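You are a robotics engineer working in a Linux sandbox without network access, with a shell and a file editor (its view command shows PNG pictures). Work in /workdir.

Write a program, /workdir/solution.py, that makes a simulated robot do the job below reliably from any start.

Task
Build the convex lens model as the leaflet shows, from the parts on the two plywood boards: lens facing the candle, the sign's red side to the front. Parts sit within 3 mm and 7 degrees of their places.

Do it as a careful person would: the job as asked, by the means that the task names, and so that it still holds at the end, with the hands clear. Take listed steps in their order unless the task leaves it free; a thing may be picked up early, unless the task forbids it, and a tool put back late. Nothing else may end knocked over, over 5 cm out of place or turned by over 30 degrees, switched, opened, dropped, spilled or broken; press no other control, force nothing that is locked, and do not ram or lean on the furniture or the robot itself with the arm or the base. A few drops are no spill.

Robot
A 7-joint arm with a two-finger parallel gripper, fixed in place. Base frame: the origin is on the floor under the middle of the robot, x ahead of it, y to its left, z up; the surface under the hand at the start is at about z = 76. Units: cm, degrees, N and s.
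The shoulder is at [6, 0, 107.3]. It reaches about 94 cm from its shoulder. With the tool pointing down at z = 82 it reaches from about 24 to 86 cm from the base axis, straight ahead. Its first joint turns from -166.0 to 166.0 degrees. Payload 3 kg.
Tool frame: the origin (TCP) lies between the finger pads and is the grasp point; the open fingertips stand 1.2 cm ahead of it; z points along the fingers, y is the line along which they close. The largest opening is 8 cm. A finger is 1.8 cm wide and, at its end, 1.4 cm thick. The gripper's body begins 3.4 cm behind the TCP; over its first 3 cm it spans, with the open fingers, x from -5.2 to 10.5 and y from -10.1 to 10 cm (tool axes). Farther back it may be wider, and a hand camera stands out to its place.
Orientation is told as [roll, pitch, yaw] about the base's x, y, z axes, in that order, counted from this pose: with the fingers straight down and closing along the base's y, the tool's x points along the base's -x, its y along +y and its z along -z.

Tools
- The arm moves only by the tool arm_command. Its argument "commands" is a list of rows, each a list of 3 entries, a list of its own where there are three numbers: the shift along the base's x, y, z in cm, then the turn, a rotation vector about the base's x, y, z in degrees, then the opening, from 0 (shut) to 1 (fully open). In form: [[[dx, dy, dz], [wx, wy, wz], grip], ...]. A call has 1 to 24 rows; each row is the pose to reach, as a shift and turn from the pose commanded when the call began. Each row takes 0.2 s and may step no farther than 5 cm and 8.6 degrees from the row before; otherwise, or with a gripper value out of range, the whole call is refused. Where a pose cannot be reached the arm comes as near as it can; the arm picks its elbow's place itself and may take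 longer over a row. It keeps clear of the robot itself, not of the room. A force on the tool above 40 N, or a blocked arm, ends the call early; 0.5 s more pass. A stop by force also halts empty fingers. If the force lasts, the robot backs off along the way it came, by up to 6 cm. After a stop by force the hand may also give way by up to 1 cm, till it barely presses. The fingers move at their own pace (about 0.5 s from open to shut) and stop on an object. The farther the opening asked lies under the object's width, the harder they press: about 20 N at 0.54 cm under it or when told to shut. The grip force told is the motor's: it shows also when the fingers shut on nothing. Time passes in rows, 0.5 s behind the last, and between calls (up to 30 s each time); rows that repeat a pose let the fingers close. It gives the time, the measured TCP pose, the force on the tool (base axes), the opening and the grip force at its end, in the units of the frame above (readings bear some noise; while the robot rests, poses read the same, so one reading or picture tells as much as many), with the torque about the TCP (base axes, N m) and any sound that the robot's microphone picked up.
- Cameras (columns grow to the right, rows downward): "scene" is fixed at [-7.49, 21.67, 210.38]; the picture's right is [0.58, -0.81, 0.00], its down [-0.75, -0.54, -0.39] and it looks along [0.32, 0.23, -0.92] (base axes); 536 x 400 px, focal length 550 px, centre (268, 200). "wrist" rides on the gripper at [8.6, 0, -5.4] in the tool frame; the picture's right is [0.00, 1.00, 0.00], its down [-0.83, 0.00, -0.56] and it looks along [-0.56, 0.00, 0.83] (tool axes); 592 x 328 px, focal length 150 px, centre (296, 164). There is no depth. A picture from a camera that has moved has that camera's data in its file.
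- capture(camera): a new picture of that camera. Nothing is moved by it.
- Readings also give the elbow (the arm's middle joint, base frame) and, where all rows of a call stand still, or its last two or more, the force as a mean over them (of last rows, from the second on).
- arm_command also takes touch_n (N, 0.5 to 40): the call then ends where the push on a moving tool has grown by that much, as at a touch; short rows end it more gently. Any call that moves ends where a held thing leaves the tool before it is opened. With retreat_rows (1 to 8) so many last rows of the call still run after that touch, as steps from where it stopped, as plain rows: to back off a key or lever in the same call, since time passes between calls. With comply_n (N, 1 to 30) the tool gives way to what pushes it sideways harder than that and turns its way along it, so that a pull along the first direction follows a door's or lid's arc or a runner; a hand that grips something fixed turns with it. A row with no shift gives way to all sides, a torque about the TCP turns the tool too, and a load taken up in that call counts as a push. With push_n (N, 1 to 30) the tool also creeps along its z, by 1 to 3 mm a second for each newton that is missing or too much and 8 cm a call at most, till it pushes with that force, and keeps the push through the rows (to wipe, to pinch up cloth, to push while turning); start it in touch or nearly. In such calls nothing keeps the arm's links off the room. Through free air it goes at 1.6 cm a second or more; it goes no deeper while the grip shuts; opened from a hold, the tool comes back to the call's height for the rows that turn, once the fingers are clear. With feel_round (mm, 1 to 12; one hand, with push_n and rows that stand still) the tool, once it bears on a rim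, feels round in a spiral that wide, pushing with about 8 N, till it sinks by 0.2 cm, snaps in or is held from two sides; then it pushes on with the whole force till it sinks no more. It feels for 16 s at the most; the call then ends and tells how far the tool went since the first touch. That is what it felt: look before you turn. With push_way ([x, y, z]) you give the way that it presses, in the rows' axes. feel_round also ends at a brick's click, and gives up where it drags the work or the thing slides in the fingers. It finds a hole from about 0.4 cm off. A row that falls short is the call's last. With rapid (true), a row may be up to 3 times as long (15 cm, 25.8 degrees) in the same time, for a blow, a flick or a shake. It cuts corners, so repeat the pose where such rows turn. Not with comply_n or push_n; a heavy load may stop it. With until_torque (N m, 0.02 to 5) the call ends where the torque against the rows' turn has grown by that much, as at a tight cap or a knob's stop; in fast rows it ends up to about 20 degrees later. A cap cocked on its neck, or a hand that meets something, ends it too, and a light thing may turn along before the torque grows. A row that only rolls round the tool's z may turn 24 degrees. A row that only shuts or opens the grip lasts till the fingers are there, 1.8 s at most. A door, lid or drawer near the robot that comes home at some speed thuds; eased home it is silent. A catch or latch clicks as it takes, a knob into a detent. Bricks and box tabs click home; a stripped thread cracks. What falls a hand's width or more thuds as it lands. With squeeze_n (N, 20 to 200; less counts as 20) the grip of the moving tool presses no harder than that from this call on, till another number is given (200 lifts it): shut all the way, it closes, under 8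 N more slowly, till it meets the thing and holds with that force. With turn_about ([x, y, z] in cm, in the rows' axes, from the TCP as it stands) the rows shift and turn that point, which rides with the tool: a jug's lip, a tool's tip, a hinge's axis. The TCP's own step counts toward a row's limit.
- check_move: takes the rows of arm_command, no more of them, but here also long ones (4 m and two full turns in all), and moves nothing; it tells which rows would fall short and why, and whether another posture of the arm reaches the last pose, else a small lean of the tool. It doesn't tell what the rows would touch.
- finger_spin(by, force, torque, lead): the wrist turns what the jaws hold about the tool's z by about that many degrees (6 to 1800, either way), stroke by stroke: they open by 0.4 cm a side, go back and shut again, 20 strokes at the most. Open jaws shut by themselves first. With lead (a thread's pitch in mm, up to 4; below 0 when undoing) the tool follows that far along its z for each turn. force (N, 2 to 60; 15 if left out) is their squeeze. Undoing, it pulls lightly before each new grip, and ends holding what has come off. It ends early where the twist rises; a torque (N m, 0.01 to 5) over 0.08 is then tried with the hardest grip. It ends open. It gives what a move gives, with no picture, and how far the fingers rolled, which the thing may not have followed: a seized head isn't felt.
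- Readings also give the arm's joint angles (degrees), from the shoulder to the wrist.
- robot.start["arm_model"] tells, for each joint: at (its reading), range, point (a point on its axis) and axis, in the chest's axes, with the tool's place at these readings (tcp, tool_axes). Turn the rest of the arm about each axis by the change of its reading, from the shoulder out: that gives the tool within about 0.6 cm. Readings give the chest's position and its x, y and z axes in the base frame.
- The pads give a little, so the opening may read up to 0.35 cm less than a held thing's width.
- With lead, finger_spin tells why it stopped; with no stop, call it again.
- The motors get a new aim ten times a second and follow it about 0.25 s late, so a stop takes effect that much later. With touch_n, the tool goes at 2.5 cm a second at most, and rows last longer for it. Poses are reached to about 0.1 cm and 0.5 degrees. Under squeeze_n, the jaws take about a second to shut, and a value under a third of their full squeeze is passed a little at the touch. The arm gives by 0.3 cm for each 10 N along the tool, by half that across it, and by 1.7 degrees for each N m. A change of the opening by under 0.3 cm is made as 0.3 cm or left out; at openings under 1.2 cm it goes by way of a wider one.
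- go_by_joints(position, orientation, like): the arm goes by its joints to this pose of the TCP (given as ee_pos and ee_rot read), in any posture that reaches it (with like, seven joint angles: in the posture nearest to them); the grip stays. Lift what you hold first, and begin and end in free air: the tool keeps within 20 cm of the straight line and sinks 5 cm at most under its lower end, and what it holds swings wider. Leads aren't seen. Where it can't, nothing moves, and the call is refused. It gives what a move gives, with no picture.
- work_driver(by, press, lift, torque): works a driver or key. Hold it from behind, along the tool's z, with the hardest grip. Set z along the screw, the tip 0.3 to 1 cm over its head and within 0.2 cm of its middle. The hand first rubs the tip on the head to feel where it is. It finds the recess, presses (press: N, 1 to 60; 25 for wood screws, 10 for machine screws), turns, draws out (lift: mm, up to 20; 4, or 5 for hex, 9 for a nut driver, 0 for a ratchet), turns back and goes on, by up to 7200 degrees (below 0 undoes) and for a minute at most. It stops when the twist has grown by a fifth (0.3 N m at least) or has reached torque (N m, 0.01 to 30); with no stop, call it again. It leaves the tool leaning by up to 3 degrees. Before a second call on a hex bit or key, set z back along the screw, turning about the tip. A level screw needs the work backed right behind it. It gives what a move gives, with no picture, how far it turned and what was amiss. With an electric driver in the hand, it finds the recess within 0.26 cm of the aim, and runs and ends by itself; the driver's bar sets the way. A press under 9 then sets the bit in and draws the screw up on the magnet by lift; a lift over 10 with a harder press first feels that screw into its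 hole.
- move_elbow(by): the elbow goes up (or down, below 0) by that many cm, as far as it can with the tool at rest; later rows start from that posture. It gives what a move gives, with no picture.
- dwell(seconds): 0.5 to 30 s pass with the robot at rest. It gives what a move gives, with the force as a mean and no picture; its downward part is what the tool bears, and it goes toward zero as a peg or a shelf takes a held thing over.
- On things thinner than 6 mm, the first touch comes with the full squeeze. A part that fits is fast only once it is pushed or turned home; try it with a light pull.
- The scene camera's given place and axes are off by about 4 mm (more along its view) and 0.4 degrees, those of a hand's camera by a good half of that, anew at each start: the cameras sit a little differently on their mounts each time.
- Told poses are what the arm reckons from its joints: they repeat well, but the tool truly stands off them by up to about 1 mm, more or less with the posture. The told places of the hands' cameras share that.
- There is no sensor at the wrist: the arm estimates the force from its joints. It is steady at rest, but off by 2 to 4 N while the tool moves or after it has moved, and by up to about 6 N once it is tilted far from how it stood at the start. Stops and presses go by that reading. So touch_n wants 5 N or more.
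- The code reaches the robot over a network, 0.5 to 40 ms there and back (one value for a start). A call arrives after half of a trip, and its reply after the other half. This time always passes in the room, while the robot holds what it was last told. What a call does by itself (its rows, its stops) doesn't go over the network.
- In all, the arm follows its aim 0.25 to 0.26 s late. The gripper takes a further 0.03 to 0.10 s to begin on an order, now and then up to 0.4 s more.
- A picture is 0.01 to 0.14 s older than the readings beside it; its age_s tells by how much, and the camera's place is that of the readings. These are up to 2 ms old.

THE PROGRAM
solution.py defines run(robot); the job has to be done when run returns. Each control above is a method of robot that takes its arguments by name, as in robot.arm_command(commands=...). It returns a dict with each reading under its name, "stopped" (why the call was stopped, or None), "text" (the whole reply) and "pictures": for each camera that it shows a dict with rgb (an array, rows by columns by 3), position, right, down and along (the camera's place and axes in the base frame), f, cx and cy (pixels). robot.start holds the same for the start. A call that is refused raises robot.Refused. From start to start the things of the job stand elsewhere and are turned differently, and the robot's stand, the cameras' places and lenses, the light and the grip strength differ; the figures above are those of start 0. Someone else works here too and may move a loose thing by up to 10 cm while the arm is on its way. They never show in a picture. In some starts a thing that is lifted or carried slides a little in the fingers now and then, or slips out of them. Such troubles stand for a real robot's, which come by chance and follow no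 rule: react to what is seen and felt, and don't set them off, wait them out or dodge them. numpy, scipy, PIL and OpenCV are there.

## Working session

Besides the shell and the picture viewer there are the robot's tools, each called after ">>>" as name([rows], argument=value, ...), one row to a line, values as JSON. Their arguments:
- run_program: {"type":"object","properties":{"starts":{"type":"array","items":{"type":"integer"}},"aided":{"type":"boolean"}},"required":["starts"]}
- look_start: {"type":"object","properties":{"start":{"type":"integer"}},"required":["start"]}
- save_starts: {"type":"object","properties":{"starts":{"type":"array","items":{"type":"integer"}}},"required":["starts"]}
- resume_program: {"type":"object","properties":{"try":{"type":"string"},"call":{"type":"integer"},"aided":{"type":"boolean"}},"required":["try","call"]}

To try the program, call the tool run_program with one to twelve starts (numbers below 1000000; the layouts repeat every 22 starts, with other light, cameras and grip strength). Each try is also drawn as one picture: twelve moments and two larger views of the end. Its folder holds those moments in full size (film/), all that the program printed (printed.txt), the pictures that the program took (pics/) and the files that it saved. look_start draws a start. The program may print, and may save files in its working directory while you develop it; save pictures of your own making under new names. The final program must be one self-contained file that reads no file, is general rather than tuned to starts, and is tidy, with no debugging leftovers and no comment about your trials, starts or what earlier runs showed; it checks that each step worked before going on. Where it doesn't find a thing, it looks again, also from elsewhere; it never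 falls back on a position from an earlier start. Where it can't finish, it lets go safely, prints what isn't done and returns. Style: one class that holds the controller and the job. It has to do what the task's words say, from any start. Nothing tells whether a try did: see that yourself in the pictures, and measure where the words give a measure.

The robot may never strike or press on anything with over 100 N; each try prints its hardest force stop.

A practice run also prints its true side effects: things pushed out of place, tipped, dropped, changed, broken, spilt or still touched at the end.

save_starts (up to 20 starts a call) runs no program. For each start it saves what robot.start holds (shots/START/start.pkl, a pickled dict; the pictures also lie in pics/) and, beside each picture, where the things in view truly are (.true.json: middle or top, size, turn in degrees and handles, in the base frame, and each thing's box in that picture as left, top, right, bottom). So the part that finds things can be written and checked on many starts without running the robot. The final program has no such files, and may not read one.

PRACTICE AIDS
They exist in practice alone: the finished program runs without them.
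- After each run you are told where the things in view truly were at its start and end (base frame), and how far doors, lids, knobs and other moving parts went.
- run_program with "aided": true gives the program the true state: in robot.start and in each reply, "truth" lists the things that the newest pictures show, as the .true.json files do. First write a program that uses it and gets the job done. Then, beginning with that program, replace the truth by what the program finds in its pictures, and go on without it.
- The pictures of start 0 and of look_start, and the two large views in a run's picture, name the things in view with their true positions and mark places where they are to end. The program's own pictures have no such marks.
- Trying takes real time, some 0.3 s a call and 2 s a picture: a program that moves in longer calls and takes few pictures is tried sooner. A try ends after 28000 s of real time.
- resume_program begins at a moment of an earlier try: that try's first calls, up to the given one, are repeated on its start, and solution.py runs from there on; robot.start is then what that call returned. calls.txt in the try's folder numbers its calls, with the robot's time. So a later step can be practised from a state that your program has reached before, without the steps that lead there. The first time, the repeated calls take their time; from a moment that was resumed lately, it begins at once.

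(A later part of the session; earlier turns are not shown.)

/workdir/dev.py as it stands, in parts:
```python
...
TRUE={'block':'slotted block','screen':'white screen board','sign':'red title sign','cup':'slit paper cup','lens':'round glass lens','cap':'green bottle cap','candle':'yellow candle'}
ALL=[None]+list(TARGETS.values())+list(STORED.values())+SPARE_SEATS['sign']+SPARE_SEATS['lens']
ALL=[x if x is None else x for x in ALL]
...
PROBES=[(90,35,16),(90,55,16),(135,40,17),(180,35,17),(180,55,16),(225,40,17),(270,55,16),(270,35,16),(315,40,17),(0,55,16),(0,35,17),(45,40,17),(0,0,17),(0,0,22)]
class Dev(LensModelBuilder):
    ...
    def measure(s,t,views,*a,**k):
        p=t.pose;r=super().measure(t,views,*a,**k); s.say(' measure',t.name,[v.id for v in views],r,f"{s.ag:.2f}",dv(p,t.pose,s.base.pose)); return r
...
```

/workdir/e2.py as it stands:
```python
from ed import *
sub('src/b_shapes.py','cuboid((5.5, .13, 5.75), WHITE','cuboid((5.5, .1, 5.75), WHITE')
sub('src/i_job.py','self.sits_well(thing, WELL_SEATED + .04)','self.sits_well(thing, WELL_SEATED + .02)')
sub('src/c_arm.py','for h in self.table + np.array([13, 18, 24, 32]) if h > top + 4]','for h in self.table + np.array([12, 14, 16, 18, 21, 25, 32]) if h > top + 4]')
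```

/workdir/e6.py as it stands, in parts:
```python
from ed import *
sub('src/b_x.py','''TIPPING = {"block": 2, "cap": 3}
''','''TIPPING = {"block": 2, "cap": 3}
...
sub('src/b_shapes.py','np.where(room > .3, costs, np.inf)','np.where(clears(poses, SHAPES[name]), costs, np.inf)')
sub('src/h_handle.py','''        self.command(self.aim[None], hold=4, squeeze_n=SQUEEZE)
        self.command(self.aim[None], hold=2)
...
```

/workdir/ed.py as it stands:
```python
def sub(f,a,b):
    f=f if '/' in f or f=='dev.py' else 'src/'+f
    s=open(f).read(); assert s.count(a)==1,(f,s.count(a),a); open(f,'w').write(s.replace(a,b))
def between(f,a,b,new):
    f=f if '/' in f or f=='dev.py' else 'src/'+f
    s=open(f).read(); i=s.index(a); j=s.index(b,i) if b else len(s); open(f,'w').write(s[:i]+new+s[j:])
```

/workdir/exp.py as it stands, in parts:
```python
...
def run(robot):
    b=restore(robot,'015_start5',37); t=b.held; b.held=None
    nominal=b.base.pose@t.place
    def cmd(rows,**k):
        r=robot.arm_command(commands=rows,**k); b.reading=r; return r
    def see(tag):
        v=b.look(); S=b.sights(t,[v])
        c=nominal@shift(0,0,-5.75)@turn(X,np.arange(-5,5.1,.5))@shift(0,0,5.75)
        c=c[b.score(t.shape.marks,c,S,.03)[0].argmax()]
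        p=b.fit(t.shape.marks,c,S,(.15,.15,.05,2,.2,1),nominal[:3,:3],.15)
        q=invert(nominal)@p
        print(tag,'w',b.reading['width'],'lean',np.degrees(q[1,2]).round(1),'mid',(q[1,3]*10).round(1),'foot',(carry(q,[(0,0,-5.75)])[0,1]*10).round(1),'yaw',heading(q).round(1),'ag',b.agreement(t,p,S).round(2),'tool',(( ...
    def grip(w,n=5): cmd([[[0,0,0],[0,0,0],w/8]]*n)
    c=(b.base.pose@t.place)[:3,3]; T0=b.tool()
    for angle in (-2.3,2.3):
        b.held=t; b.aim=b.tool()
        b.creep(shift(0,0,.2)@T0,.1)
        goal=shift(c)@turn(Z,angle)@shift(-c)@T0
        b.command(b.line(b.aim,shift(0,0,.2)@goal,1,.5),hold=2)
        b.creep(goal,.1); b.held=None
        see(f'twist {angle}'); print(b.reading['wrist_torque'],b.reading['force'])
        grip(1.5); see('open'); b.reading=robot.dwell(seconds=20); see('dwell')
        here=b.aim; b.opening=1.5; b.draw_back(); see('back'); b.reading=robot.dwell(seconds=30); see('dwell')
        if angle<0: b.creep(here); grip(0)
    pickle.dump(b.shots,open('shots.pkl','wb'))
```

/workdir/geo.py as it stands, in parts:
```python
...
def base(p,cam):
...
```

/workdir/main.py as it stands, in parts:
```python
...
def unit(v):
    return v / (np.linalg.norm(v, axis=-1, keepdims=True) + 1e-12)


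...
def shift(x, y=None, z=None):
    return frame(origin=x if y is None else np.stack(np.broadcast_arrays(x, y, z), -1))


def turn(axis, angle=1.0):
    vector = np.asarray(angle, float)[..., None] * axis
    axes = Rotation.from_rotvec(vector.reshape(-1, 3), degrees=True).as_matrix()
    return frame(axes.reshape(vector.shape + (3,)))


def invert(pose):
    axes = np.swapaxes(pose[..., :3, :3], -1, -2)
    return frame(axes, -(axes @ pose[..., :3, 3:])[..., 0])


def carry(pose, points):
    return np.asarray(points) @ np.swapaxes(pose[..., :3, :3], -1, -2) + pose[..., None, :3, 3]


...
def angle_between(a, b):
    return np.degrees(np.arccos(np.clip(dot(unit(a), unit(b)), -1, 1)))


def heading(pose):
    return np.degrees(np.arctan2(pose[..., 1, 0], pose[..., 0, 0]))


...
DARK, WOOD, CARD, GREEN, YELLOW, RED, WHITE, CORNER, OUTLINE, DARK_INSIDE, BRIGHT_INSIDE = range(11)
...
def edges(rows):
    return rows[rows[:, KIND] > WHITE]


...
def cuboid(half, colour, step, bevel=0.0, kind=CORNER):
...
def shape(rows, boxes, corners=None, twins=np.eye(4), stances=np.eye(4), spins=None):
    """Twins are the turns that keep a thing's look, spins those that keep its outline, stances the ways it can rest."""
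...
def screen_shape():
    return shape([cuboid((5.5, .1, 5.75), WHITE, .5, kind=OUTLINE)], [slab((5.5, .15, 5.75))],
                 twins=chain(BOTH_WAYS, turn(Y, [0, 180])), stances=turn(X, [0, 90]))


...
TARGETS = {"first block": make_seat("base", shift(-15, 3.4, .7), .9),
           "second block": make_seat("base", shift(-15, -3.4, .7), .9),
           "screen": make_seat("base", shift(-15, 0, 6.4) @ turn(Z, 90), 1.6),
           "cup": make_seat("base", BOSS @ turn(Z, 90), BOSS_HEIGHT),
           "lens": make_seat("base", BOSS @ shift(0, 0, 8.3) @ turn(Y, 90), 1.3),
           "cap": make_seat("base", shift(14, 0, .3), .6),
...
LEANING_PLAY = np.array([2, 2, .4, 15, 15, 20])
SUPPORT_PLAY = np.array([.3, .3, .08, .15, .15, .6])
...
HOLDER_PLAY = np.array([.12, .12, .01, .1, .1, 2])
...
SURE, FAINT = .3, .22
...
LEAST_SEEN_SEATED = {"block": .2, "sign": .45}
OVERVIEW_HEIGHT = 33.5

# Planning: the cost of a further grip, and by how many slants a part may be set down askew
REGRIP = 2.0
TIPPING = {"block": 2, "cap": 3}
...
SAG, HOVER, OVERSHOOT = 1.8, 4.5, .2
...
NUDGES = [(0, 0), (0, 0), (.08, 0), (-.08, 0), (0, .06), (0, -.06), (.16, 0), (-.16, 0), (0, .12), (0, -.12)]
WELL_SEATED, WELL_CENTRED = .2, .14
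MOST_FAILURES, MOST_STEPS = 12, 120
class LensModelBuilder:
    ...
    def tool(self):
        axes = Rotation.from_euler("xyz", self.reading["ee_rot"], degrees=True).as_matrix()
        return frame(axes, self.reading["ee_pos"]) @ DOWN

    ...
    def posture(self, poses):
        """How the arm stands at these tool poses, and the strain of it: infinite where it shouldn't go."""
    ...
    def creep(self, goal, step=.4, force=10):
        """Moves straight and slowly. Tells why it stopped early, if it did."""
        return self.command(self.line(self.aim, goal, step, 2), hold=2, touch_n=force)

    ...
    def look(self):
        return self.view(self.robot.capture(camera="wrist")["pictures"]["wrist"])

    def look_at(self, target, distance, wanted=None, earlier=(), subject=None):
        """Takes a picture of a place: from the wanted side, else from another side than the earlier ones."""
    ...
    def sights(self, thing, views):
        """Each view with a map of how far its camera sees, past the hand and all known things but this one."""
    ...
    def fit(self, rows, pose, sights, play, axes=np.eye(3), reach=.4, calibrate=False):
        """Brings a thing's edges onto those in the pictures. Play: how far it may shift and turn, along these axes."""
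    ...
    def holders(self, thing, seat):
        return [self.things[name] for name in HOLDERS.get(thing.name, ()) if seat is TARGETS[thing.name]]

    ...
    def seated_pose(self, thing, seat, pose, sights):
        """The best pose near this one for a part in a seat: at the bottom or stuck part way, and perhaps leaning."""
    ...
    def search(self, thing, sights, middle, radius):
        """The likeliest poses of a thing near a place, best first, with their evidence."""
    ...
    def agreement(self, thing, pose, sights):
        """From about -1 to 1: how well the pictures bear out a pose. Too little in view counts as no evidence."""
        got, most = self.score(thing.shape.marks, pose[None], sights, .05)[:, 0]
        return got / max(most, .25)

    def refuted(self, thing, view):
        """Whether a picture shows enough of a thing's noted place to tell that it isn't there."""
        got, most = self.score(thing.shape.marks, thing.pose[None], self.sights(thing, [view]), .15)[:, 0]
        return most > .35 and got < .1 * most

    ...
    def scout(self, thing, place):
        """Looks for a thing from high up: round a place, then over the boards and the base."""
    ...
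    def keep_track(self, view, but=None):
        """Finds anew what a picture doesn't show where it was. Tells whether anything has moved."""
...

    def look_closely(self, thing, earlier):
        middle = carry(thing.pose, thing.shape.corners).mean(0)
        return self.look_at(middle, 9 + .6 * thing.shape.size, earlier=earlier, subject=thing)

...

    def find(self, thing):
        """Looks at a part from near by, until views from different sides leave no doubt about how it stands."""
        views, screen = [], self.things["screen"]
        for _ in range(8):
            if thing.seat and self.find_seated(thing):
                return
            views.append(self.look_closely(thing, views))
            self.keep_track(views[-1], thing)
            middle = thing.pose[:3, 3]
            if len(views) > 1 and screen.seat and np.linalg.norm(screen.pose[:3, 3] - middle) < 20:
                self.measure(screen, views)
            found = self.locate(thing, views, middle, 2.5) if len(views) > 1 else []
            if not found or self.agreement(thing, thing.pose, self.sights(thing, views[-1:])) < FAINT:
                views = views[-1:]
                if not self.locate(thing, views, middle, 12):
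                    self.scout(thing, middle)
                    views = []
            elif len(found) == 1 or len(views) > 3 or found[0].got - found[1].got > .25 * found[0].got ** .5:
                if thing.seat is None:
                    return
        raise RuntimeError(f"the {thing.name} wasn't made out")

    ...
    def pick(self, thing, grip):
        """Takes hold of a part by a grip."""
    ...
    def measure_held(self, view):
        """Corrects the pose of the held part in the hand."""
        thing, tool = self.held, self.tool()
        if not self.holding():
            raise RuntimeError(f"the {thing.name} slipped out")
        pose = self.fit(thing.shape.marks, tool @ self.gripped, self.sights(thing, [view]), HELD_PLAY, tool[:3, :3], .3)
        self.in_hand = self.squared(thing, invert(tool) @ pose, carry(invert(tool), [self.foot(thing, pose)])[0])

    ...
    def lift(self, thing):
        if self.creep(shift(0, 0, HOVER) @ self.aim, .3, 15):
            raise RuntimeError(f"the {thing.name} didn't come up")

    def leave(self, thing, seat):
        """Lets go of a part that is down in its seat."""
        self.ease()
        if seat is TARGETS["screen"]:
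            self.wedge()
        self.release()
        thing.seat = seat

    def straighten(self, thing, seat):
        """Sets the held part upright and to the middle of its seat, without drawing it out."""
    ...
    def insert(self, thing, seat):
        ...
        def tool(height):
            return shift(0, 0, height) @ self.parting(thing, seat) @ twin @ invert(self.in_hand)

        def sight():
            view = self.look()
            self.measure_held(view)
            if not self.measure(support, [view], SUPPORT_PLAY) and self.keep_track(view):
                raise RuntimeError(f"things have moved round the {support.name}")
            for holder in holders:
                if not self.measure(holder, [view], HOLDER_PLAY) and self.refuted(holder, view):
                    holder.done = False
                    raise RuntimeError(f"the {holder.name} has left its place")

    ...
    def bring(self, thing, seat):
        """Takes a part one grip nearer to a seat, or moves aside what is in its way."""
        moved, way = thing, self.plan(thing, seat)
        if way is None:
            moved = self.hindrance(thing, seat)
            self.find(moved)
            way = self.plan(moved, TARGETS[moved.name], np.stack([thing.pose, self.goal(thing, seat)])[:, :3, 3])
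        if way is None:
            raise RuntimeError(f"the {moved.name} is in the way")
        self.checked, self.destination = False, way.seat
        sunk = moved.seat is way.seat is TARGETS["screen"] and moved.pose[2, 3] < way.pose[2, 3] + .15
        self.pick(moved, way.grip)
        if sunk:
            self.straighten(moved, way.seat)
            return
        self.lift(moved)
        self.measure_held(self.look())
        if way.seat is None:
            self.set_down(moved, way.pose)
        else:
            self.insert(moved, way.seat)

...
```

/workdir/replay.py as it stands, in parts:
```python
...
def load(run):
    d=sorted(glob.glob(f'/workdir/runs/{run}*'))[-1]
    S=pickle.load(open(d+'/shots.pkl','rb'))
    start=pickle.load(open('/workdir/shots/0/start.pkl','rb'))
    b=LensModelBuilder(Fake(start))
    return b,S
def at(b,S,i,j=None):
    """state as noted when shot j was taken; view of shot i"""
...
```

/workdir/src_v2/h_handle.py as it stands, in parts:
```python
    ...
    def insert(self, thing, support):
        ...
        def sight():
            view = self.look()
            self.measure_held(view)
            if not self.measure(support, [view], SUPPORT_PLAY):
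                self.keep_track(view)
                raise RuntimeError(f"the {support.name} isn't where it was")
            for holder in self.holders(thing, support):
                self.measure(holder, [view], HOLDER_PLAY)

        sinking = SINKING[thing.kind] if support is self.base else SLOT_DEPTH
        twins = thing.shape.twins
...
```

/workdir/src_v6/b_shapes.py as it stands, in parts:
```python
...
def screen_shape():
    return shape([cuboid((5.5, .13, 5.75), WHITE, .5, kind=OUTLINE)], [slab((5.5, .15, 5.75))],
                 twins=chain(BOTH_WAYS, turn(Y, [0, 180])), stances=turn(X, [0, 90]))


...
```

View /workdir/runs/039_start1079/film.png

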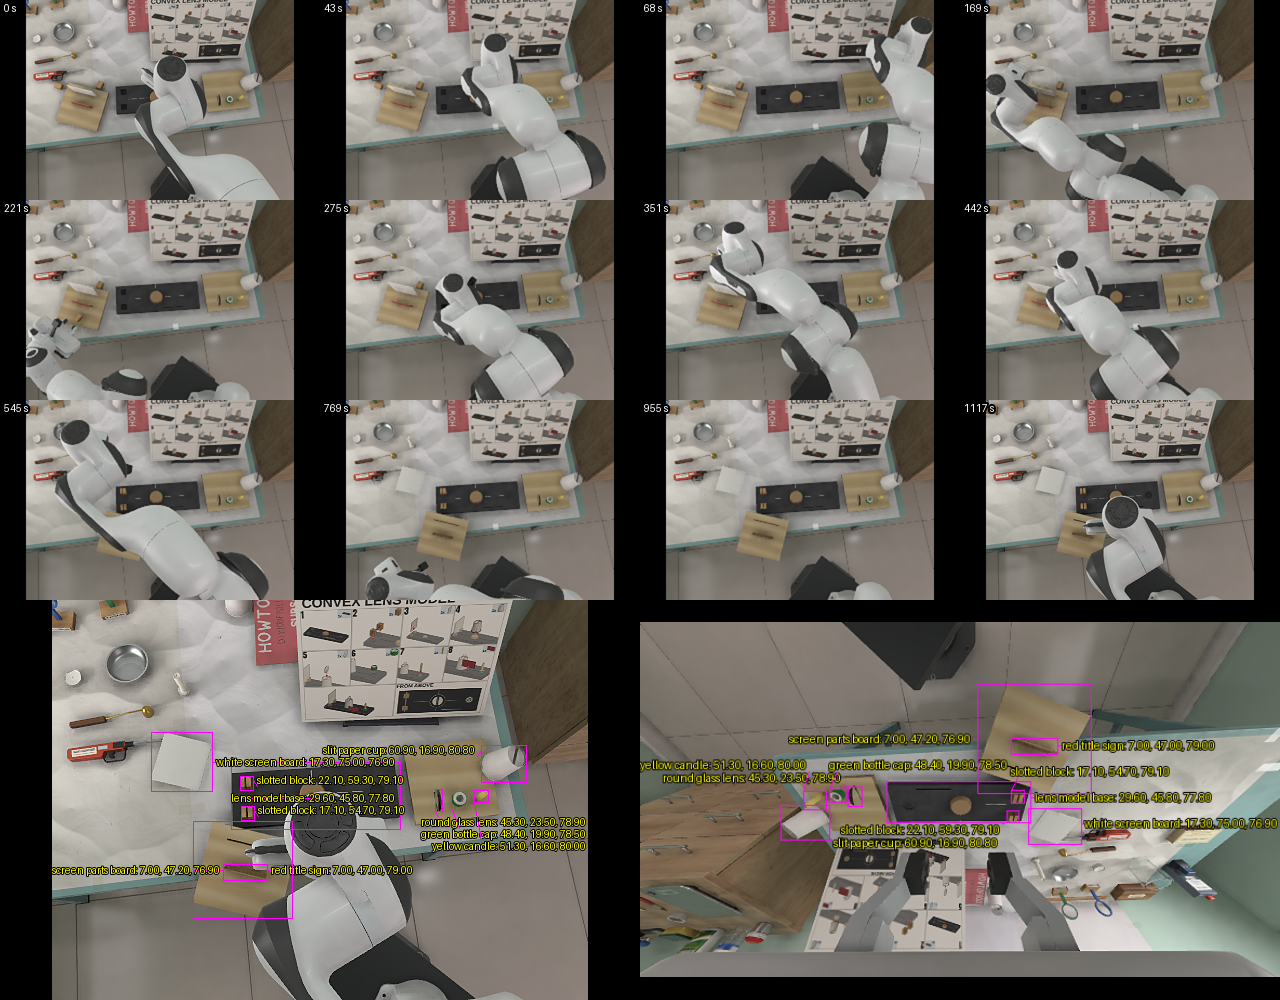

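```bash
cd /workdir && cat > t42.py <<'EOF'
from replay import *
b,S=load(sys.argv[1]); ids=eval(sys.argv[2]); ims=[]
for i in ids:
    s=S[i]; im=s['shot']['rgb'][:,:,::-1].copy(); cv2.putText(im,f"{i} t{s['reading']['clock']:.0f}",(5,20),0,.6,(0,0,255),2); ims.append(im)
    print(i,s['reading']['ee_pos'],s['reading']['ee_rot'],'F',s['reading']['force'],'T',s['reading']['wrist_torque'],[(x['name'][:12],x['centre'],x['tilt']) for x in s.get('truth') or [] if 'screen' in x['name']])
ims+=[ims[0]*0]*(-len(ims)%3)
cv2.imwrite('v/a.png',np.vstack([np.hstack(ims[i:i+3]) for i in range(0,len(ims),3)]))
EOF
python t42.py 039_start1079 "[53,54,55,56,57,58]"
```

```text
53 [5.16, 77.23, 89.87] [-0.3, 0.1, -150.0] F [0.3, 1.9, 0.7] T [-0.23, 0.03, -0.06] [('white screen', [12.0, 72.5, 82.1], 4), ('screen parts', [6.3, 69.8, 76.8], 0)]
54 [12.56, 72.7, 89.19] [3.8, -0.3, 115.5] F [1.2, 0.4, -0.1] T [-0.08, 0.18, -0.01] [('white screen', [12.0, 72.5, 82.1], 4), ('screen parts', [6.3, 69.8, 76.8], 0)]
55 [12.28, 72.65, 85.16] [4.3, -0.2, 115.0] F [0.8, 0.6, 1.8] T [-0.16, 0.0, -0.01] [('white screen', [12.0, 72.5, 82.1], 4), ('screen parts', [6.3, 69.8, 76.8], 0)]
56 [12.32, 72.64, 89.55] [4.0, -0.2, 115.2] F [0.5, 1.4, -6.0] T [0.0, -0.08, -0.21] [('white screen', [12.2, 72.5, 86.5], 3), ('screen parts', [6.5, 69.9, 80.6], 4)]
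57 [19.77, 57.12, 92.34] [0.1, -0.3, 41.8] F [1.5, 1.2, -4.1] T [-0.29, -0.01, -0.02] [('white screen', [19.8, 57.1, 89.3], 1), ('screen parts', [15.9, 61.4, 82.6], 10)]
58 [21.76, 50.15, 91.68] [-0.1, -0.3, 179.8] F [-0.7, 1.7, 0.6] T [-0.33, 0.02, -0.07] [('white screen', [21.8, 50.1, 88.6], 0), ('screen parts', [12.3, 53.4, 80.3], 22)]
```

View /workdir/v/a.png

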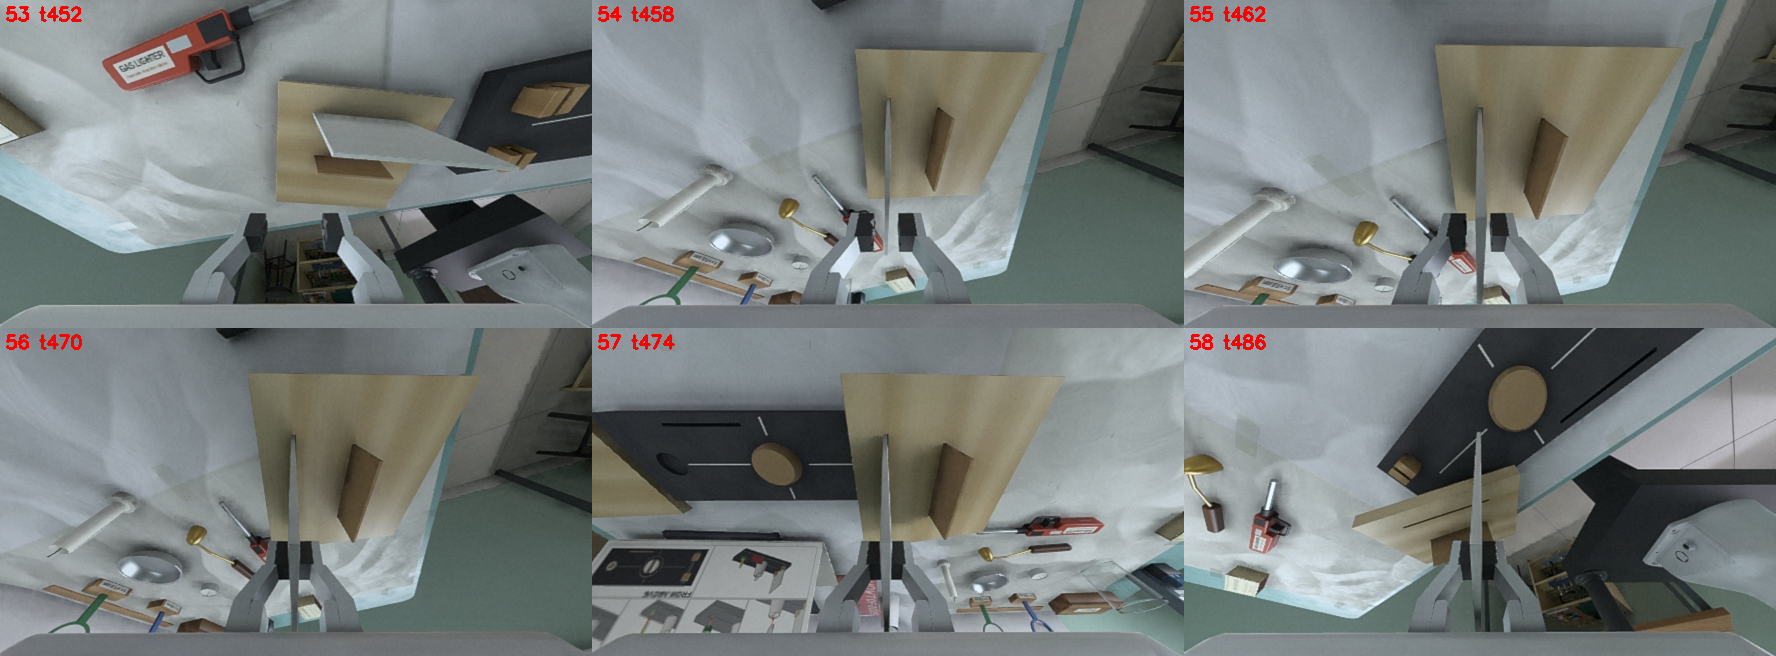

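```bash
cd /workdir && cat > t43.py <<'EOF'
from replay import *
import re
from dev import TRUE,PROBES
from multiprocessing import Pool
exec(open('sets.py').read())
def job(d):
    run=d.split('/')[-1]; L=open(d+'/log.txt').read(); T=pickle.load(open(d+'/truths.pkl','rb')); out=[]
    P=[eval(x) for x in re.findall(r'PROBE (\[.*?\])',L)]
    if len(P)<2 or '1079' in run: return out
    b,S=load(run)
    for ids in P:
        tr=[x for i in ids for x in T[i][1] or []]
        tb=[x for x in tr if x['name']=='lens model base']; s=[x for x in tr if x['name']==TRUE['screen']]
        V=[at(b,S,i,ids[-1]) for i in ids]; b.held=None; t=b.things['screen']; t.seat=TARGETS['screen']
        b.measure(b.base,V,SUPPORT_PLAY); B0=b.base.pose; p0={n:x.pose for n,x in b.things.items()}
        true=(np.mean([x['centre'] for x in s],0)-np.mean([x['centre'] for x in tb],0))@B0[:3,:3]-(-15,0,7)
        r={}
        for k,(sel,fn) in SETS.items():
            for n,p in p0.items(): b.things[n].pose=p
            l=fn(b,t,[V[i] for i in sel])
            r[k]=np.r_[l[:2,3]-(-15,0),np.degrees(np.arcsin(l[0,2]*np.sign(l[2,2])))]
        eyes=[carry(invert(B0),[v.told[:3,3]])[0]-(-15,0,0) for v in V]
        out.append((run,ids,true[:2],s[-1]['tilt'],r,eyes))
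    return out
if __name__=='__main__':
    R=sum(Pool(2).map(job,sorted(glob.glob('runs/039_*'))),[]); pickle.dump(R,open('t43.pkl','wb'))
    np.set_printoptions(precision=3,suppress=True)
    for k in SETS:
        E=np.array([x[2]-x[4][k][:2] for x in R]); T=np.array([x[3]-abs(x[4][k][2]) for x in R]); D=np.array([x[4][k]-x[4]['all'] for x in R])
        print(k.ljust(16),'mean',E.mean(0),'sd',E.std(0),'max',np.abs(E).max(0),'tilt %.2f %.2f'%(T.mean(),T.std()),'| vs all',D.mean(0),D.std(0))
EOF
cat > sets.py <<'EOF'
def F(th=.13,kind=OUTLINE):
    m=cuboid((5.5,th,5.75),WHITE,.5,kind=kind)
    def f(b,t,V):
        t.shape.marks=m; b.measure(b.base,V,SUPPORT_PLAY)
        return invert(b.base.pose)@b.seated_pose(t,t.seat,t.pose,b.sights(t,V))
    return f
f=F()
SETS={'all':(range(14),f),'edge35':([0,7],f),'edge55':([1,6],f),'face35':([3,10],f),'face55':([4,9],f),'diag':([2,5,8,11],f),'top':([12,13],f),'e35+f35':([0,7,3,10],f),'e35+f55':([0,7,4,9],f),'e55+f55':([1,6,4,9],f),'e35+top':([0,7,13],f),'e35+f55+top':([0,7,4,9,13],f)}
for i in range(14): SETS[f'{PROBES[i]}']=([i],f)
EOF
time OMP_NUM_THREADS=1 python t43.py; python - <<'EOF'
import pickle,numpy as np
np.set_printoptions(precision=2,suppress=True,linewidth=200)
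R=pickle.load(open('/workdir/t43.pkl','rb'))
for x in R: print(x[0],x[2],x[3],x[4]['all'],x[4]['e35+f55'],'eyes',x[5][0],x[5][7])
EOF
```

```text
all              mean [0.047 0.017] sd [0.039 0.055] max [0.117 0.162] tilt -0.16 0.32 | vs all [0. 0. 0.] [0. 0. 0.]
edge35           mean [0.032 0.039] sd [0.055 0.065] max [0.139 0.193] tilt -0.29 0.42 | vs all [ 0.016 -0.022 -0.018] [0.031 0.048 0.383]
edge55           mean [0.047 0.008] sd [0.04  0.061] max [0.116 0.135] tilt -0.15 0.33 | vs all [0.    0.01  0.017] [0.011 0.036 0.165]
face35           mean [0.035 0.011] sd [0.046 0.052] max [0.098 0.143] tilt 0.01 0.50 | vs all [0.012 0.007 0.296] [0.03  0.013 0.447]
face55           mean [0.086 0.019] sd [0.056 0.049] max [0.252 0.136] tilt -0.02 0.45 | vs all [-0.038 -0.002  0.123] [0.042 0.012 0.351]
diag             mean [0.048 0.008] sd [0.046 0.057] max [0.142 0.151] tilt 0.01 0.52 | vs all [-0.     0.01   0.122] [0.025 0.018 0.471]
top              mean [0.039 0.013] sd [0.041 0.049] max [0.124 0.13 ] tilt -0.42 0.52 | vs all [ 0.008  0.004 -0.251] [0.021 0.021 0.37 ]
e35+f35          mean [0.045 0.01 ] sd [0.041 0.055] max [0.116 0.144] tilt -0.12 0.34 | vs all [0.003 0.008 0.05 ] [0.01  0.016 0.166]
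e35+f55          mean [0.055 0.019] sd [0.042 0.053] max [0.139 0.144] tilt -0.15 0.34 | vs all [-0.008 -0.002 -0.02 ] [0.013 0.011 0.141]
e55+f55          mean [0.055 0.022] sd [0.043 0.056] max [0.133 0.164] tilt -0.12 0.36 | vs all [-0.007 -0.004  0.03 ] [0.014 0.011 0.177]
e35+top          mean [0.036 0.032] sd [0.04  0.062] max [0.104 0.19 ] tilt -0.29 0.40 | vs all [ 0.012 -0.015 -0.132] [0.015 0.036 0.231]
e35+f55+top      mean [0.053 0.021] sd [0.038 0.054] max [0.123 0.149] tilt -0.25 0.37 | vs all [-0.005 -0.004 -0.11 ] [0.01  0.01  0.168]
(90, 35, 16)     mean [ 0.045 -0.014] sd [0.052 0.062] max [0.186 0.14 ] tilt -0.19 0.53 | vs all [ 0.003  0.032 -0.157] [0.031 0.033 0.358]
(90, 55, 16)     mean [ 0.048 -0.006] sd [0.047 0.059] max [0.134 0.11 ] tilt -0.08 0.62 | vs all [-0.001  0.023  0.063] [0.048 0.044 0.561]
(135, 40, 17)    mean [0.057 0.016] sd [0.057 0.066] max [0.174 0.178] tilt -0.15 0.67 | vs all [-0.01   0.002  0.148] [0.043 0.021 0.544]
(180, 35, 17)    mean [ 0.053 -0.019] sd [0.042 0.057] max [0.131 0.132] tilt -0.17 0.46 | vs all [-0.005  0.036  0.372] [0.02  0.027 0.3  ]
(180, 55, 16)    mean [ 0.058 -0.011] sd [0.046 0.057] max [0.142 0.128] tilt -0.09 0.60 | vs all [-0.011  0.028  0.359] [0.03  0.029 0.496]
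(225, 40, 17)    mean [ 0.029 -0.011] sd [0.072 0.055] max [0.177 0.108] tilt -0.19 0.50 | vs all [0.018 0.028 0.407] [0.055 0.03  0.406]
(270, 55, 16)    mean [0.015 0.039] sd [0.05  0.059] max [0.104 0.178] tilt -0.29 0.54 | vs all [ 0.032 -0.022  0.277] [0.046 0.023 0.471]
(270, 35, 16)    mean [0.018 0.053] sd [0.06  0.058] max [0.156 0.195] tilt -0.36 0.48 | vs all [ 0.029 -0.036  0.22 ] [0.035 0.03  0.465]
(315, 40, 17)    mean [0.032 0.039] sd [0.076 0.064] max [0.185 0.18 ] tilt -0.09 0.66 | vs all [ 0.015 -0.021  0.335] [0.069 0.044 0.671]
(0, 55, 16)      mean [0.091 0.027] sd [0.078 0.062] max [0.303 0.151] tilt 0.08 0.68 | vs all [-0.044 -0.01  -0.124] [0.06  0.033 0.663]
(0, 35, 17)      mean [0.043 0.028] sd [0.058 0.057] max [0.161 0.187] tilt 0.13 0.58 | vs all [ 0.005 -0.011  0.063] [0.041 0.04  0.621]
(45, 40, 17)     mean [ 0.038 -0.001] sd [0.06  0.065] max [0.164 0.158] tilt -0.08 0.63 | vs all [0.01  0.018 0.047] [0.055 0.036 0.592]
(0, 0, 17)       mean [0.032 0.027] sd [0.049 0.05 ] max [0.122 0.146] tilt -0.38 0.51 | vs all [ 0.015 -0.01  -0.243] [0.033 0.025 0.334]
(0, 0, 22)       mean [0.046 0.009] sd [0.038 0.049] max [0.123 0.12 ] tilt -0.45 0.55 | vs all [ 0.001  0.008 -0.271] [0.015 0.019 0.412]
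039_start1073 [0.14 0.09] 2 [0.11 0.07 2.28] [0.11 0.07 2.22] eyes [ 0.22  9.05 19.62] [-0.37 -8.9  19.62]
039_start1073 [0.19 0.01] 3 [ 0.13 -0.05  2.86] [ 0.11 -0.04  2.9 ] eyes [ 0.28  9.07 19.6 ] [-0.37 -8.85 19.69]
039_start1074 [-0.27  0.03] 3 [-0.3   0.02 -2.95] [-0.3   0.02 -2.89] eyes [-0.78  8.41 19.83] [ 0.71 -8.32 19.95]
039_start1074 [ 0.05 -0.02] 0 [ 0.02 -0.04 -0.15] [ 0.01 -0.03 -0.04] eyes [-0.86  8.31 19.91] [ 0.75 -8.28 19.95]
039_start1075 [0.02 0.24] 1 [0.06 0.2  1.31] [0.05 0.19 1.1 ] eyes [ 0.68  8.92 19.7 ] [ 0.5  -9.03 19.63]
039_start1075 [ 0.02 -0.02] 0 [ 0.03 -0.04 -0.29] [ 0.05 -0.07 -0.01] eyes [ 0.63  8.95 19.62] [ 0.48 -8.95 19.61]
039_start1076 [0.09 0.07] 2 [0.07 0.1  1.65] [0.07 0.09 1.45] eyes [ 0.79  9.1  19.65] [ 0.18 -8.89 19.65]
039_start1076 [-0.11 -0.03] 0 [-0.12  0.01 -0.54] [-0.14  0.   -0.39] eyes [-0.08  9.12 19.69] [ 0.18 -8.82 19.68]
039_start1077 [0.18 0.23] 2 [0.07 0.07 1.47] [0.05 0.08 1.74] eyes [-0.52  9.13 19.54] [ 0.28 -8.86 19.68]
039_start1077 [-0.26  0.13] 3 [-0.33  0.07 -3.05] [-0.34  0.08 -3.21] eyes [-0.52  9.13 19.61] [ 0.49 -8.93 19.69]
039_start1078 [-0.03  0.12] 0 [-0.09  0.06 -0.58] [-0.1   0.06 -0.65] eyes [ 0.52  9.08 19.58] [ 0.45 -8.89 19.79]
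039_start1078 [-0.03  0.12] 0 [-0.05  0.06  0.19] [-0.06  0.06  0.05] eyes [ 0.6   9.03 19.58] [ 0.55 -8.95 19.76]
039_start1080 [-0.01  0.09] 0 [-0.07  0.17 -0.01] [-0.1   0.17  0.02] eyes [-0.16  8.9  19.77] [ 0.11 -8.52 20.04]
039_start1080 [-0.3  -0.04] 3 [-0.34  0.02 -2.83] [-0.36  0.03 -2.91] eyes [-0.13  8.99 19.67] [ 0.06 -8.52 19.91]
039_start1081 [ 0.04 -0.14] 0 [-0.07 -0.13 -0.18] [-0.1  -0.14 -0.11] eyes [ 0.04  8.82 19.68] [-0.22 -8.97 19.65]
039_start1081 [ 0.07 -0.02] 0 [-0.03  0.01  0.08] [-0.04  0.   -0.12] eyes [ 0.09  8.81 19.66] [-0.14 -9.06 19.6 ]
039_start1082 [-0.25  0.04] 2 [-0.27 -0.02 -2.38] [-0.27 -0.04 -2.48] eyes [ 1.01  9.13 19.6 ] [-0.18 -8.81 19.6 ]
039_start1082 [-0.11  0.04] 0 [-0.14  0.1  -0.76] [-0.15  0.09 -0.83] eyes [-0.27  8.9  19.71] [-0.12 -8.83 19.63]
039_start1083 [0.25 0.06] 3 [0.18 0.03 3.19] [0.2  0.03 3.28] eyes [-0.84  9.06 19.63] [ 0.86 -8.83 19.56]
039_start1083 [0.26 0.06] 3 [ 0.17 -0.02  2.84] [ 0.18 -0.01  2.78] eyes [-0.88  9.09 19.54] [ 0.9  -8.78 19.66]
039_start1084 [0.06 0.1 ] 0 [-0.01  0.1   0.35] [-0.02  0.1   0.35] eyes [-0.23  8.94 19.65] [ 0.26 -8.89 19.69]
039_start1084 [ 0.01 -0.03] 0 [-0.05 -0.03 -0.68] [-0.06 -0.03 -0.86] eyes [ 0.05  8.47 19.99] [ 0.34 -8.97 19.79]
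real	4m56.159s
user	7m43.455s
sys	0m3.751s
```

```bash
cd /workdir && cat > t44.py <<'EOF'
from replay import *
from multiprocessing import Pool
M=SHAPES['base'].marks; P=M[:,POINT]; K=M[:,KIND]; top=np.abs(P[:,2])<.01
G={'end-':(P[:,0]<-18.4)&(K==CORNER),'end+':(P[:,0]>18.4)&(K==CORNER),'end-top':(P[:,0]<-18.4)&(K==CORNER)&top,'end+top':(P[:,0]>18.4)&(K==CORNER)&top,
 'side-':(P[:,1]<-6.2)&(K==CORNER)&top,'side+':(P[:,1]>6.2)&(K==CORNER)&top,
 'pockets':(K==DARK_INSIDE)&(P[:,0]<-13),'hole':(K==DARK_INSIDE)&(P[:,0]>12),'slot':(K==DARK_INSIDE)&(P[:,1]<-4.7)&(P[:,0]>0),
 'boss':(np.hypot(P[:,0]+.52,P[:,1])<3)&((K==CORNER)|(K==OUTLINE)),'bosstop':(np.hypot(P[:,0]+.52,P[:,1])<3)&(K==CORNER)&(P[:,2]>1),
 'cross':(K==BRIGHT_INSIDE)&(np.abs(P[:,1])>3),'line-':(K==BRIGHT_INSIDE)&(P[:,0]<-4),'line+':(K==BRIGHT_INSIDE)&(P[:,0]>3)}
def job(d):
    b,S=load(d.split('/')[-1]); V=[at(b,S,i,8) for i in (3,4,5,6)]
    b.measure(b.base,V,SUPPORT_PLAY); B=b.base.pose; sg=b.sights(b.base,V)
    return heading(B),[(invert(B)@b.fit(M[g],B,sg,np.array([1,1,.001,.001,.001,.001]),reach=.2))[:2,3] for g in G.values()]
if __name__=='__main__':
    R=Pool(2).map(job,sorted(glob.glob('runs/039_*')+glob.glob('runs/038_*')))
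    np.set_printoptions(precision=3,suppress=True)
    fl=np.array([r[0]>90 for r in R]); A=np.array([r[1] for r in R])
    for i,k in enumerate(G): print(k.ljust(8),A[~fl,i].mean(0),A[~fl,i].std(0),'flipped',A[fl,i].mean(0),fl.sum())
EOF
time OMP_NUM_THREADS=1 python t44.py
```

```text
end-     [ 0.008 -0.001] [0.013 0.024] flipped [-0.005 -0.039] 3
end+     [-0.001  0.023] [0.016 0.025] flipped [-0.01   0.024] 3
end-top  [0.007 0.   ] [0.013 0.008] flipped [-0.006 -0.001] 3
end+top  [-0.001  0.004] [0.016 0.008] flipped [-0.01   0.005] 3
side-    [-0.014  0.016] [0.026 0.005] flipped [-0.031  0.029] 3
side+    [-0.007 -0.018] [0.02  0.005] flipped [-0.047 -0.011] 3
pockets  [-0.032  0.001] [0.016 0.005] flipped [-0.034 -0.002] 3
hole     [ 0.006 -0.001] [0.011 0.005] flipped [0.034 0.004] 3
slot     [ 0.011 -0.008] [0.019 0.004] flipped [ 0.052 -0.02 ] 3
boss     [0.    0.002] [0.005 0.003] flipped [0.005 0.001] 3
bosstop  [-0.012  0.01 ] [0.017 0.011] flipped [ 0.001 -0.003] 3
cross    [ 0.012 -0.005] [0.009 0.006] flipped [0.006 0.011] 3
line-    [ 0. -0.] [0.018 0.003] flipped [-0.035  0.003] 3
line+    [0.028 0.003] [0.008 0.004] flipped [0.016 0.   ] 3
real	0m26.009s
user	0m41.826s
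sys	0m1.504s
```

```bash
cd /workdir && python - <<'EOF'
import glob,re,numpy as np
from collections import defaultdict
D=defaultdict(list)
for f in sum([glob.glob(f'runs/{r}_*/log.txt') for r in ('031','032','033','037','038')],[]):
    L=open(f).read(); a,_,c=L.partition('CHECK')
    for part,txt in (('first',a),('final',c)):
        for n,ok,d,ang in re.findall(r'INSPECT (.*?) (True|False) \[\s*(\S+)\s+(\S+)\s*\]',txt): D[n.split()[-1],part].append((float(d),float(ang)))
for k,v in sorted(D.items()):
    v=np.array(v); print(k,len(v),np.histogram(v[:,0],[0,.1,.14,.16,.18,.2,.22,.24,.3,9])[0],np.histogram(v[:,1],[0,2,3,4,5,5.7,6.5,90])[0])
T=[]
for f in sum([glob.glob(f'runs/{r}_*/log.txt') for r in ('031','032','033','037','038','039')],[]):
    L=open(f).read()
    m=re.search(r'PLAN screen .*? t(\S+) tool tilt (\S+)',L)
    if m: T.append((min(float(m[1]),180-float(m[1])),float(m[2])))
print(sorted(T))
EOF
```

```text
('block', 'final') 115 [101   7   1   2   1   0   2   1   0] [114   1   0   0   0   0   0]
('block', 'first') 152 [143   9   0   0   0   0   0   0   0] [152   0   0   0   0   0   0]
('candle', 'final') 56 [24 18  4  6  3  1  0  0  0] [54  1  1  0  0  0  0]
('candle', 'first') 53 [24 17  8  3  1  0  0  0  0] [53  0  0  0  0  0  0]
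('cap', 'final') 56 [36 17  3  0  0  0  0  0  0] [56  0  0  0  0  0  0]
('cap', 'first') 53 [45  8  0  0  0  0  0  0  0] [53  0  0  0  0  0  0]
('cup', 'final') 60 [35 17  7  1  0  0  0  0  0] [60  0  0  0  0  0  0]
('cup', 'first') 59 [52  7  0  0  0  0  0  0  0] [58  1  0  0  0  0  0]
('lens', 'final') 63 [25 16  4  7  4  2  2  3  0] [29 13  2 12  5  1  1]
('lens', 'first') 58 [24 17  4  8  2  1  2  0  0] [29 11 10  3  4  0  1]
('screen', 'final') 62 [18 17  6  4  5  4  6  2  0] [53  4  5  0  0  0  0]
('screen', 'first') 75 [29 10  5  6  5  2  8  9  1] [63  8  3  1  0  0  0]
('sign', 'final') 56 [39  7  4  5  1  0  0  0  0] [42  5  8  1  0  0  0]
('sign', 'first') 54 [39  3  6  3  2  0  0  0  1] [39  3  9  2  0  0  1]
[(0.1, 0.0), (1.3, 10.0), (1.4, 11.0), (1.4, 30.0), (1.5, 1.0), (1.5, 2.0), (1.5, 10.0), (1.5, 11.0), (1.6, 10.0), (1.6, 11.0), (1.7, 2.0), (1.7, 11.0), (1.7, 11.0), (1.7, 40.0), (1.8, 2.0), (1.8, 2.0), (1.8, 2.0), (1.8, 2.0), (1.8, 2.0), (1.8, 10.0), (1.8, 11.0), (1.8, 11.0), (1.8, 11.0), (1.8, 39.0), (1.8, 40.0), (1.9, 2.0), (1.9, 2.0), (1.9, 2.0), (1.9, 4.0), (1.9, 10.0), (1.9, 11.0), (1.9, 40.0), (2.0, 2.0), (2.0, 2.0), (2.0, 2.0), (2.0, 2.0), (2.0, 2.0), (2.0, 4.0), (2.0, 10.0), (2.0, 10.0), (2.0, 11.0), (2.0, 11.0), (2.0, 11.0), (2.1, 2.0), (2.1, 2.0), (2.1, 2.0), (2.1, 2.0), (2.1, 10.0), (2.1, 10.0), (2.1, 10.0), (2.1, 11.0), (2.1, 11.0), (2.1, 11.0), (2.3, 2.0), (2.3, 2.0), (2.4, 10.0), (2.4, 10.0), (2.5, 3.0), (2.6, 3.0), (2.8, 3.0), (2.8, 4.0), (2.8, 10.0), (2.8, 10.0), (3.1, 12.0), (3.3, 3.0), (3.7, 4.0), (3.9, 4.0), (4.2, 40.0)]
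```

```bash
cd /workdir && cat > sets.py <<'EOF'
def F(th=.13,kind=OUTLINE):
    m=cuboid((5.5,th,5.75),WHITE,.5,kind=kind)
    def f(b,t,V):
        t.shape.marks=m; b.measure(b.base,V,SUPPORT_PLAY)
        return invert(b.base.pose)@b.seated_pose(t,t.seat,t.pose,b.sights(t,V))
    return f
S4=[0,7,3,10]
SETS={'all':(S4,F()),'.10':(S4,F(.1)),'.15':(S4,F(.15)),'e55+f35 .13':([1,6,3,10],F()),'e55+f35 .10':([1,6,3,10],F(.1))}
EOF
time OMP_NUM_THREADS=1 python t43.py
```

```text
all              mean [0.045 0.01 ] sd [0.041 0.055] max [0.116 0.144] tilt -0.12 0.34 | vs all [0. 0. 0.] [0. 0. 0.]
.10              mean [0.052 0.003] sd [0.043 0.057] max [0.136 0.139] tilt -0.34 0.43 | vs all [-0.007  0.006 -0.085] [0.01  0.009 0.291]
.15              mean [0.041 0.014] sd [0.043 0.056] max [0.117 0.15 ] tilt -0.07 0.33 | vs all [ 0.004 -0.004  0.003] [0.005 0.005 0.14 ]
e55+f35 .13      mean [0.049 0.012] sd [0.042 0.057] max [0.122 0.162] tilt -0.09 0.33 | vs all [-0.004 -0.002  0.028] [0.01  0.013 0.235]
e55+f35 .10      mean [0.059 0.003] sd [0.047 0.058] max [0.145 0.141] tilt -0.22 0.37 | vs all [-0.014  0.007  0.032] [0.018 0.013 0.293]
real	2m14.624s
user	3m24.076s
sys	0m3.156s
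```

```bash
cd /workdir && cat > e3.py <<'EOF'
from ed import *
sub('src/b_shapes.py','cuboid((5.5, .1, 5.75), WHITE','cuboid((5.5, .13, 5.75), WHITE')
sub('src/b_x.py','WELL_SEATED, WELL_CENTRED = .2, .14','WELL_SEATED, WELL_CENTRED = .18, .14')
sub('src/b_x.py','''OVERVIEW_HEIGHT = 33.5
''','''OVERVIEW_HEIGHT = 33.5
# The screen can lean and slide in its blocks, so there it is looked at from both faces and both edges.
SCREEN_SIDES = (turn(Z, [0, 90, 180, 270]) @ turn(Y, 35))[:, :3, 2]
''')
f='src/f_survey.py'
between(f,'    def look_closely(','    def find(self','''    def look_closely(self, thing, earlier, side=None):
        middle = carry(thing.pose, thing.shape.corners).mean(0)
        return self.look_at(middle, 9 + .6 * thing.shape.size, side, earlier if side is None else (), thing)

    def find_seated(self, thing):
        """Looks from several sides at a part that should stand in its seat. Tells whether it does."""
        views, support = [], self.things[thing.seat.support]
        sides, enough = [None] * 4, 2
        if thing.seat is TARGETS["screen"]:
            sides, enough = SCREEN_SIDES @ support.pose[:3, :3].T, 4
        for side in sides:
            views.append(self.look_closely(thing, views, side))
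            self.keep_track(views[-1])
            if not self.measure(support, views, SUPPORT_PLAY):
                self.scout(support, support.pose[:3, 3])
                views = []
            elif len(views) >= enough and self.measure(thing, views):
                for holder in self.holders(thing, thing.seat):
                    self.measure(holder, views, HOLDER_PLAY)
                return True
        thing.seat, thing.done = None, False
        return False

''')
f='src/h_handle.py'
sub(f,'''    def leave(self, thing, seat):''','''    def draw_out(self, thing, seat):
        """Lifts the held part out of a seat; as upright as the arm can, for one that leans may jam in it."""
        support, pose = self.things[seat.support], self.aim @ self.in_hand
        if abs(pose[2, 2]) > .9:
            foot, axis = self.foot(thing, pose) + .5 * Z, pose[:3, 2] * np.sign(pose[2, 2])
            turns = turn(unit(np.cross(axis, Z)), np.linspace(angle_between(axis, Z), 0, 5))
            tools = shift(foot) @ turns @ shift(-foot) @ self.aim
            self.creep(tools[(self.posture(shift(0, 0, HOVER) @ tools).strain + np.arange(5) / 2).argmin()], .1)
        seated = self.aim
        self.lift(thing)
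        view = self.look()
        sights = self.sights(support, [view])
        hanging = self.fit(support.shape.marks, shift(0, 0, HOVER) @ support.pose, sights, LEANING_PLAY, reach=1)
        if (hanging[2, 3] > support.pose[2, 3] + HOVER / 2
                and self.agreement(support, hanging, sights) > max(self.agreement(support, support.pose, sights), SURE)):
            self.creep(seated, .2)
            self.leave(thing, seat)
            raise RuntimeError(f"the {support.name} came up with the {thing.name}")
        self.measure_held(view)

    def leave(self, thing, seat):''')
sub(f,'''            if not self.measure(support, [view], SUPPORT_PLAY) and self.keep_track(view):
                raise RuntimeError(f"things have moved round the {support.name}")
''','''            if not self.measure(support, [view], SUPPORT_PLAY):
                if self.keep_track(view):
                    raise RuntimeError(f"things have moved round the {support.name}")
                if self.refuted(support, view):
                    self.scout(support, support.pose[:3, 3])
                    raise RuntimeError(f"the {support.name} has moved")
''')
f='src/i_job.py'
sub(f,'''        sunk = moved.seat is way.seat is TARGETS["screen"] and moved.pose[2, 3] < way.pose[2, 3] + .15
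        self.pick(moved, way.grip)
        if sunk:
            self.straighten(moved, way.seat)
            return
        self.lift(moved)
        self.measure_held(self.look())
''','''        source = moved.seat
        sunk = source is way.seat is TARGETS["screen"] and moved.pose[2, 3] < way.pose[2, 3] + .15
        self.pick(moved, way.grip)
        if sunk:
            self.straighten(moved, way.seat)
            return
        if source:
            self.draw_out(moved, source)
        else:
            self.lift(moved)
            self.measure_held(self.look())
''')
EOF
python e3.py && ./build.sh && awk 'length>120' main.py; cat > t45.py <<'EOF'
from replay import *
import re
# the hanging-support test on every logged lift of a stored part
for d in sorted(sum([glob.glob(f'runs/{r}*') for r in sys.argv[1:]],[])):
    run=d.split('/')[-1]; b,S=load(run); L=open(d+'/log.txt').read(); out=[]
    for i,s in enumerate(S[:-1]):
        n=S[i+1]['held']
        if n and not s['held'] and ALL[s['seats'][n]]:
            sup=b.things[ALL[s['seats'][n]].support]; v=at(b,S,i+1)
            if b.tool()[2,3]<S[i]['reading']['ee_pos'][2]+3: continue
            sg=b.sights(sup,[v]); h=b.fit(sup.shape.marks,shift(0,0,HOVER)@sup.pose,sg,LEANING_PLAY,reach=1)
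            out.append(f"{n[:3]} dz{h[2,3]-sup.pose[2,3]:.1f} {b.agreement(sup,h,sg):.2f}/{b.agreement(sup,sup.pose,sg):.2f}")
    print(run,' | '.join(out))
EOF
python t45.py 039_start1079 038_ 033_
```

```text
                and self.agreement(support, hanging, sights) > max(self.agreement(support, support.pose, sights), SURE)):
033_start1011 scr dz4.2 -0.03/0.87 | len dz4.6 -0.23/0.85 | can dz4.7 -0.15/0.77 | sig dz4.7 -0.15/0.70
033_start1012 scr dz4.3 -0.26/0.83 | len dz4.7 -0.26/0.67 | can dz4.7 -0.06/0.74 | sig dz4.8 -0.24/0.66
033_start1013 scr dz4.3 -0.09/0.73 | len dz4.5 -0.11/0.59 | can dz4.5 -0.19/0.55 | sig dz4.4 -0.23/0.69
033_start1014 scr dz4.4 -0.01/0.74 | len dz4.6 -0.12/0.81 | can dz4.4 0.04/0.84 | sig dz4.5 -0.07/0.56
033_start1015 scr dz4.4 0.07/0.80 | len dz4.4 -0.13/0.90 | can dz4.6 -0.08/0.72 | sig dz4.5 -0.01/0.72
033_start1016 scr dz4.5 -0.03/0.80 | len dz4.4 -0.07/0.74 | can dz4.6 0.02/0.77 | sig dz4.6 -0.19/0.68
033_start1017 scr dz4.5 -0.29/0.75 | len dz4.5 -0.00/0.86 | can dz4.6 -0.22/0.69 | sig dz4.5 -0.08/0.64
033_start1018 scr dz4.4 -0.08/0.81 | len dz4.7 -0.11/0.75 | can dz4.6 -0.07/0.77 | sig dz4.5 -0.10/0.65
033_start1019 scr dz4.3 -0.06/0.87 | len dz4.4 0.00/0.91 | can dz4.7 -0.13/0.77 | sig dz4.6 -0.19/0.64
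033_start1020 scr dz4.3 -0.10/0.82 | len dz4.6 -0.27/0.67 | can dz4.5 -0.14/0.67 | sig dz4.5 -0.21/0.61
033_start1021 scr dz4.3 -0.03/0.75 | len dz4.4 0.10/0.85 | can dz4.4 -0.01/0.82 | sig dz4.5 -0.14/0.47
033_start1022 scr dz4.3 -0.06/0.71 | len dz4.6 -0.23/0.88 | can dz4.7 0.08/0.72 | sig dz4.4 -0.13/0.60
038_start1061 scr dz4.4 -0.25/0.74 | len dz4.4 0.02/0.87 | can dz4.6 -0.06/0.80 | sig dz4.5 -0.28/0.63
038_start1062 scr dz4.5 0.02/0.76 | len dz4.6 -0.06/0.76 | can dz4.4 -0.07/0.73 | sig dz4.5 -0.05/0.58
038_start1063 scr dz4.4 -0.02/0.88 | len dz4.4 -0.17/0.89 | can dz4.4 -0.19/0.66 | sig dz4.7 -0.20/0.69
038_start1064 
038_start1065 scr dz4.4 -0.12/0.68 | len dz4.5 -0.06/0.80 | can dz5.0 -0.07/0.77 | sig dz4.5 -0.07/0.52
038_start1066 scr dz4.5 -0.06/0.82 | len dz4.5 -0.23/0.91 | can dz4.7 -0.12/0.86 | sig dz4.5 -0.29/0.58
038_start1067 scr dz4.2 -0.05/0.76 | len dz4.4 -0.25/0.51 | can dz4.5 -0.07/0.74 | sig dz4.7 -0.17/0.66
038_start1068 scr dz4.6 -0.08/0.76 | len dz4.5 0.10/0.88 | can dz4.3 -0.09/0.76 | sig dz4.4 0.08/0.61
038_start1069 scr dz4.2 -0.03/0.80 | len dz4.4 -0.34/0.63 | can dz4.7 -0.19/0.55 | sig dz4.3 -0.17/0.68
038_start1070 scr dz4.3 -0.09/0.69 | len dz4.1 0.08/0.79 | can dz4.6 0.04/0.72 | sig dz4.4 -0.23/0.61
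038_start1071 scr dz4.4 -0.16/0.74 | len dz4.7 0.13/0.85 | len dz4.5 0.03/0.86 | can dz4.7 0.10/0.70 | sig dz4.6 -0.19/0.67
038_start1072 scr dz4.5 -0.00/0.74 | len dz4.6 -0.06/0.82 | can dz4.7 -0.11/0.86 | sig dz4.4 -0.03/0.65
039_start1079 scr dz4.4 0.38/0.14
```

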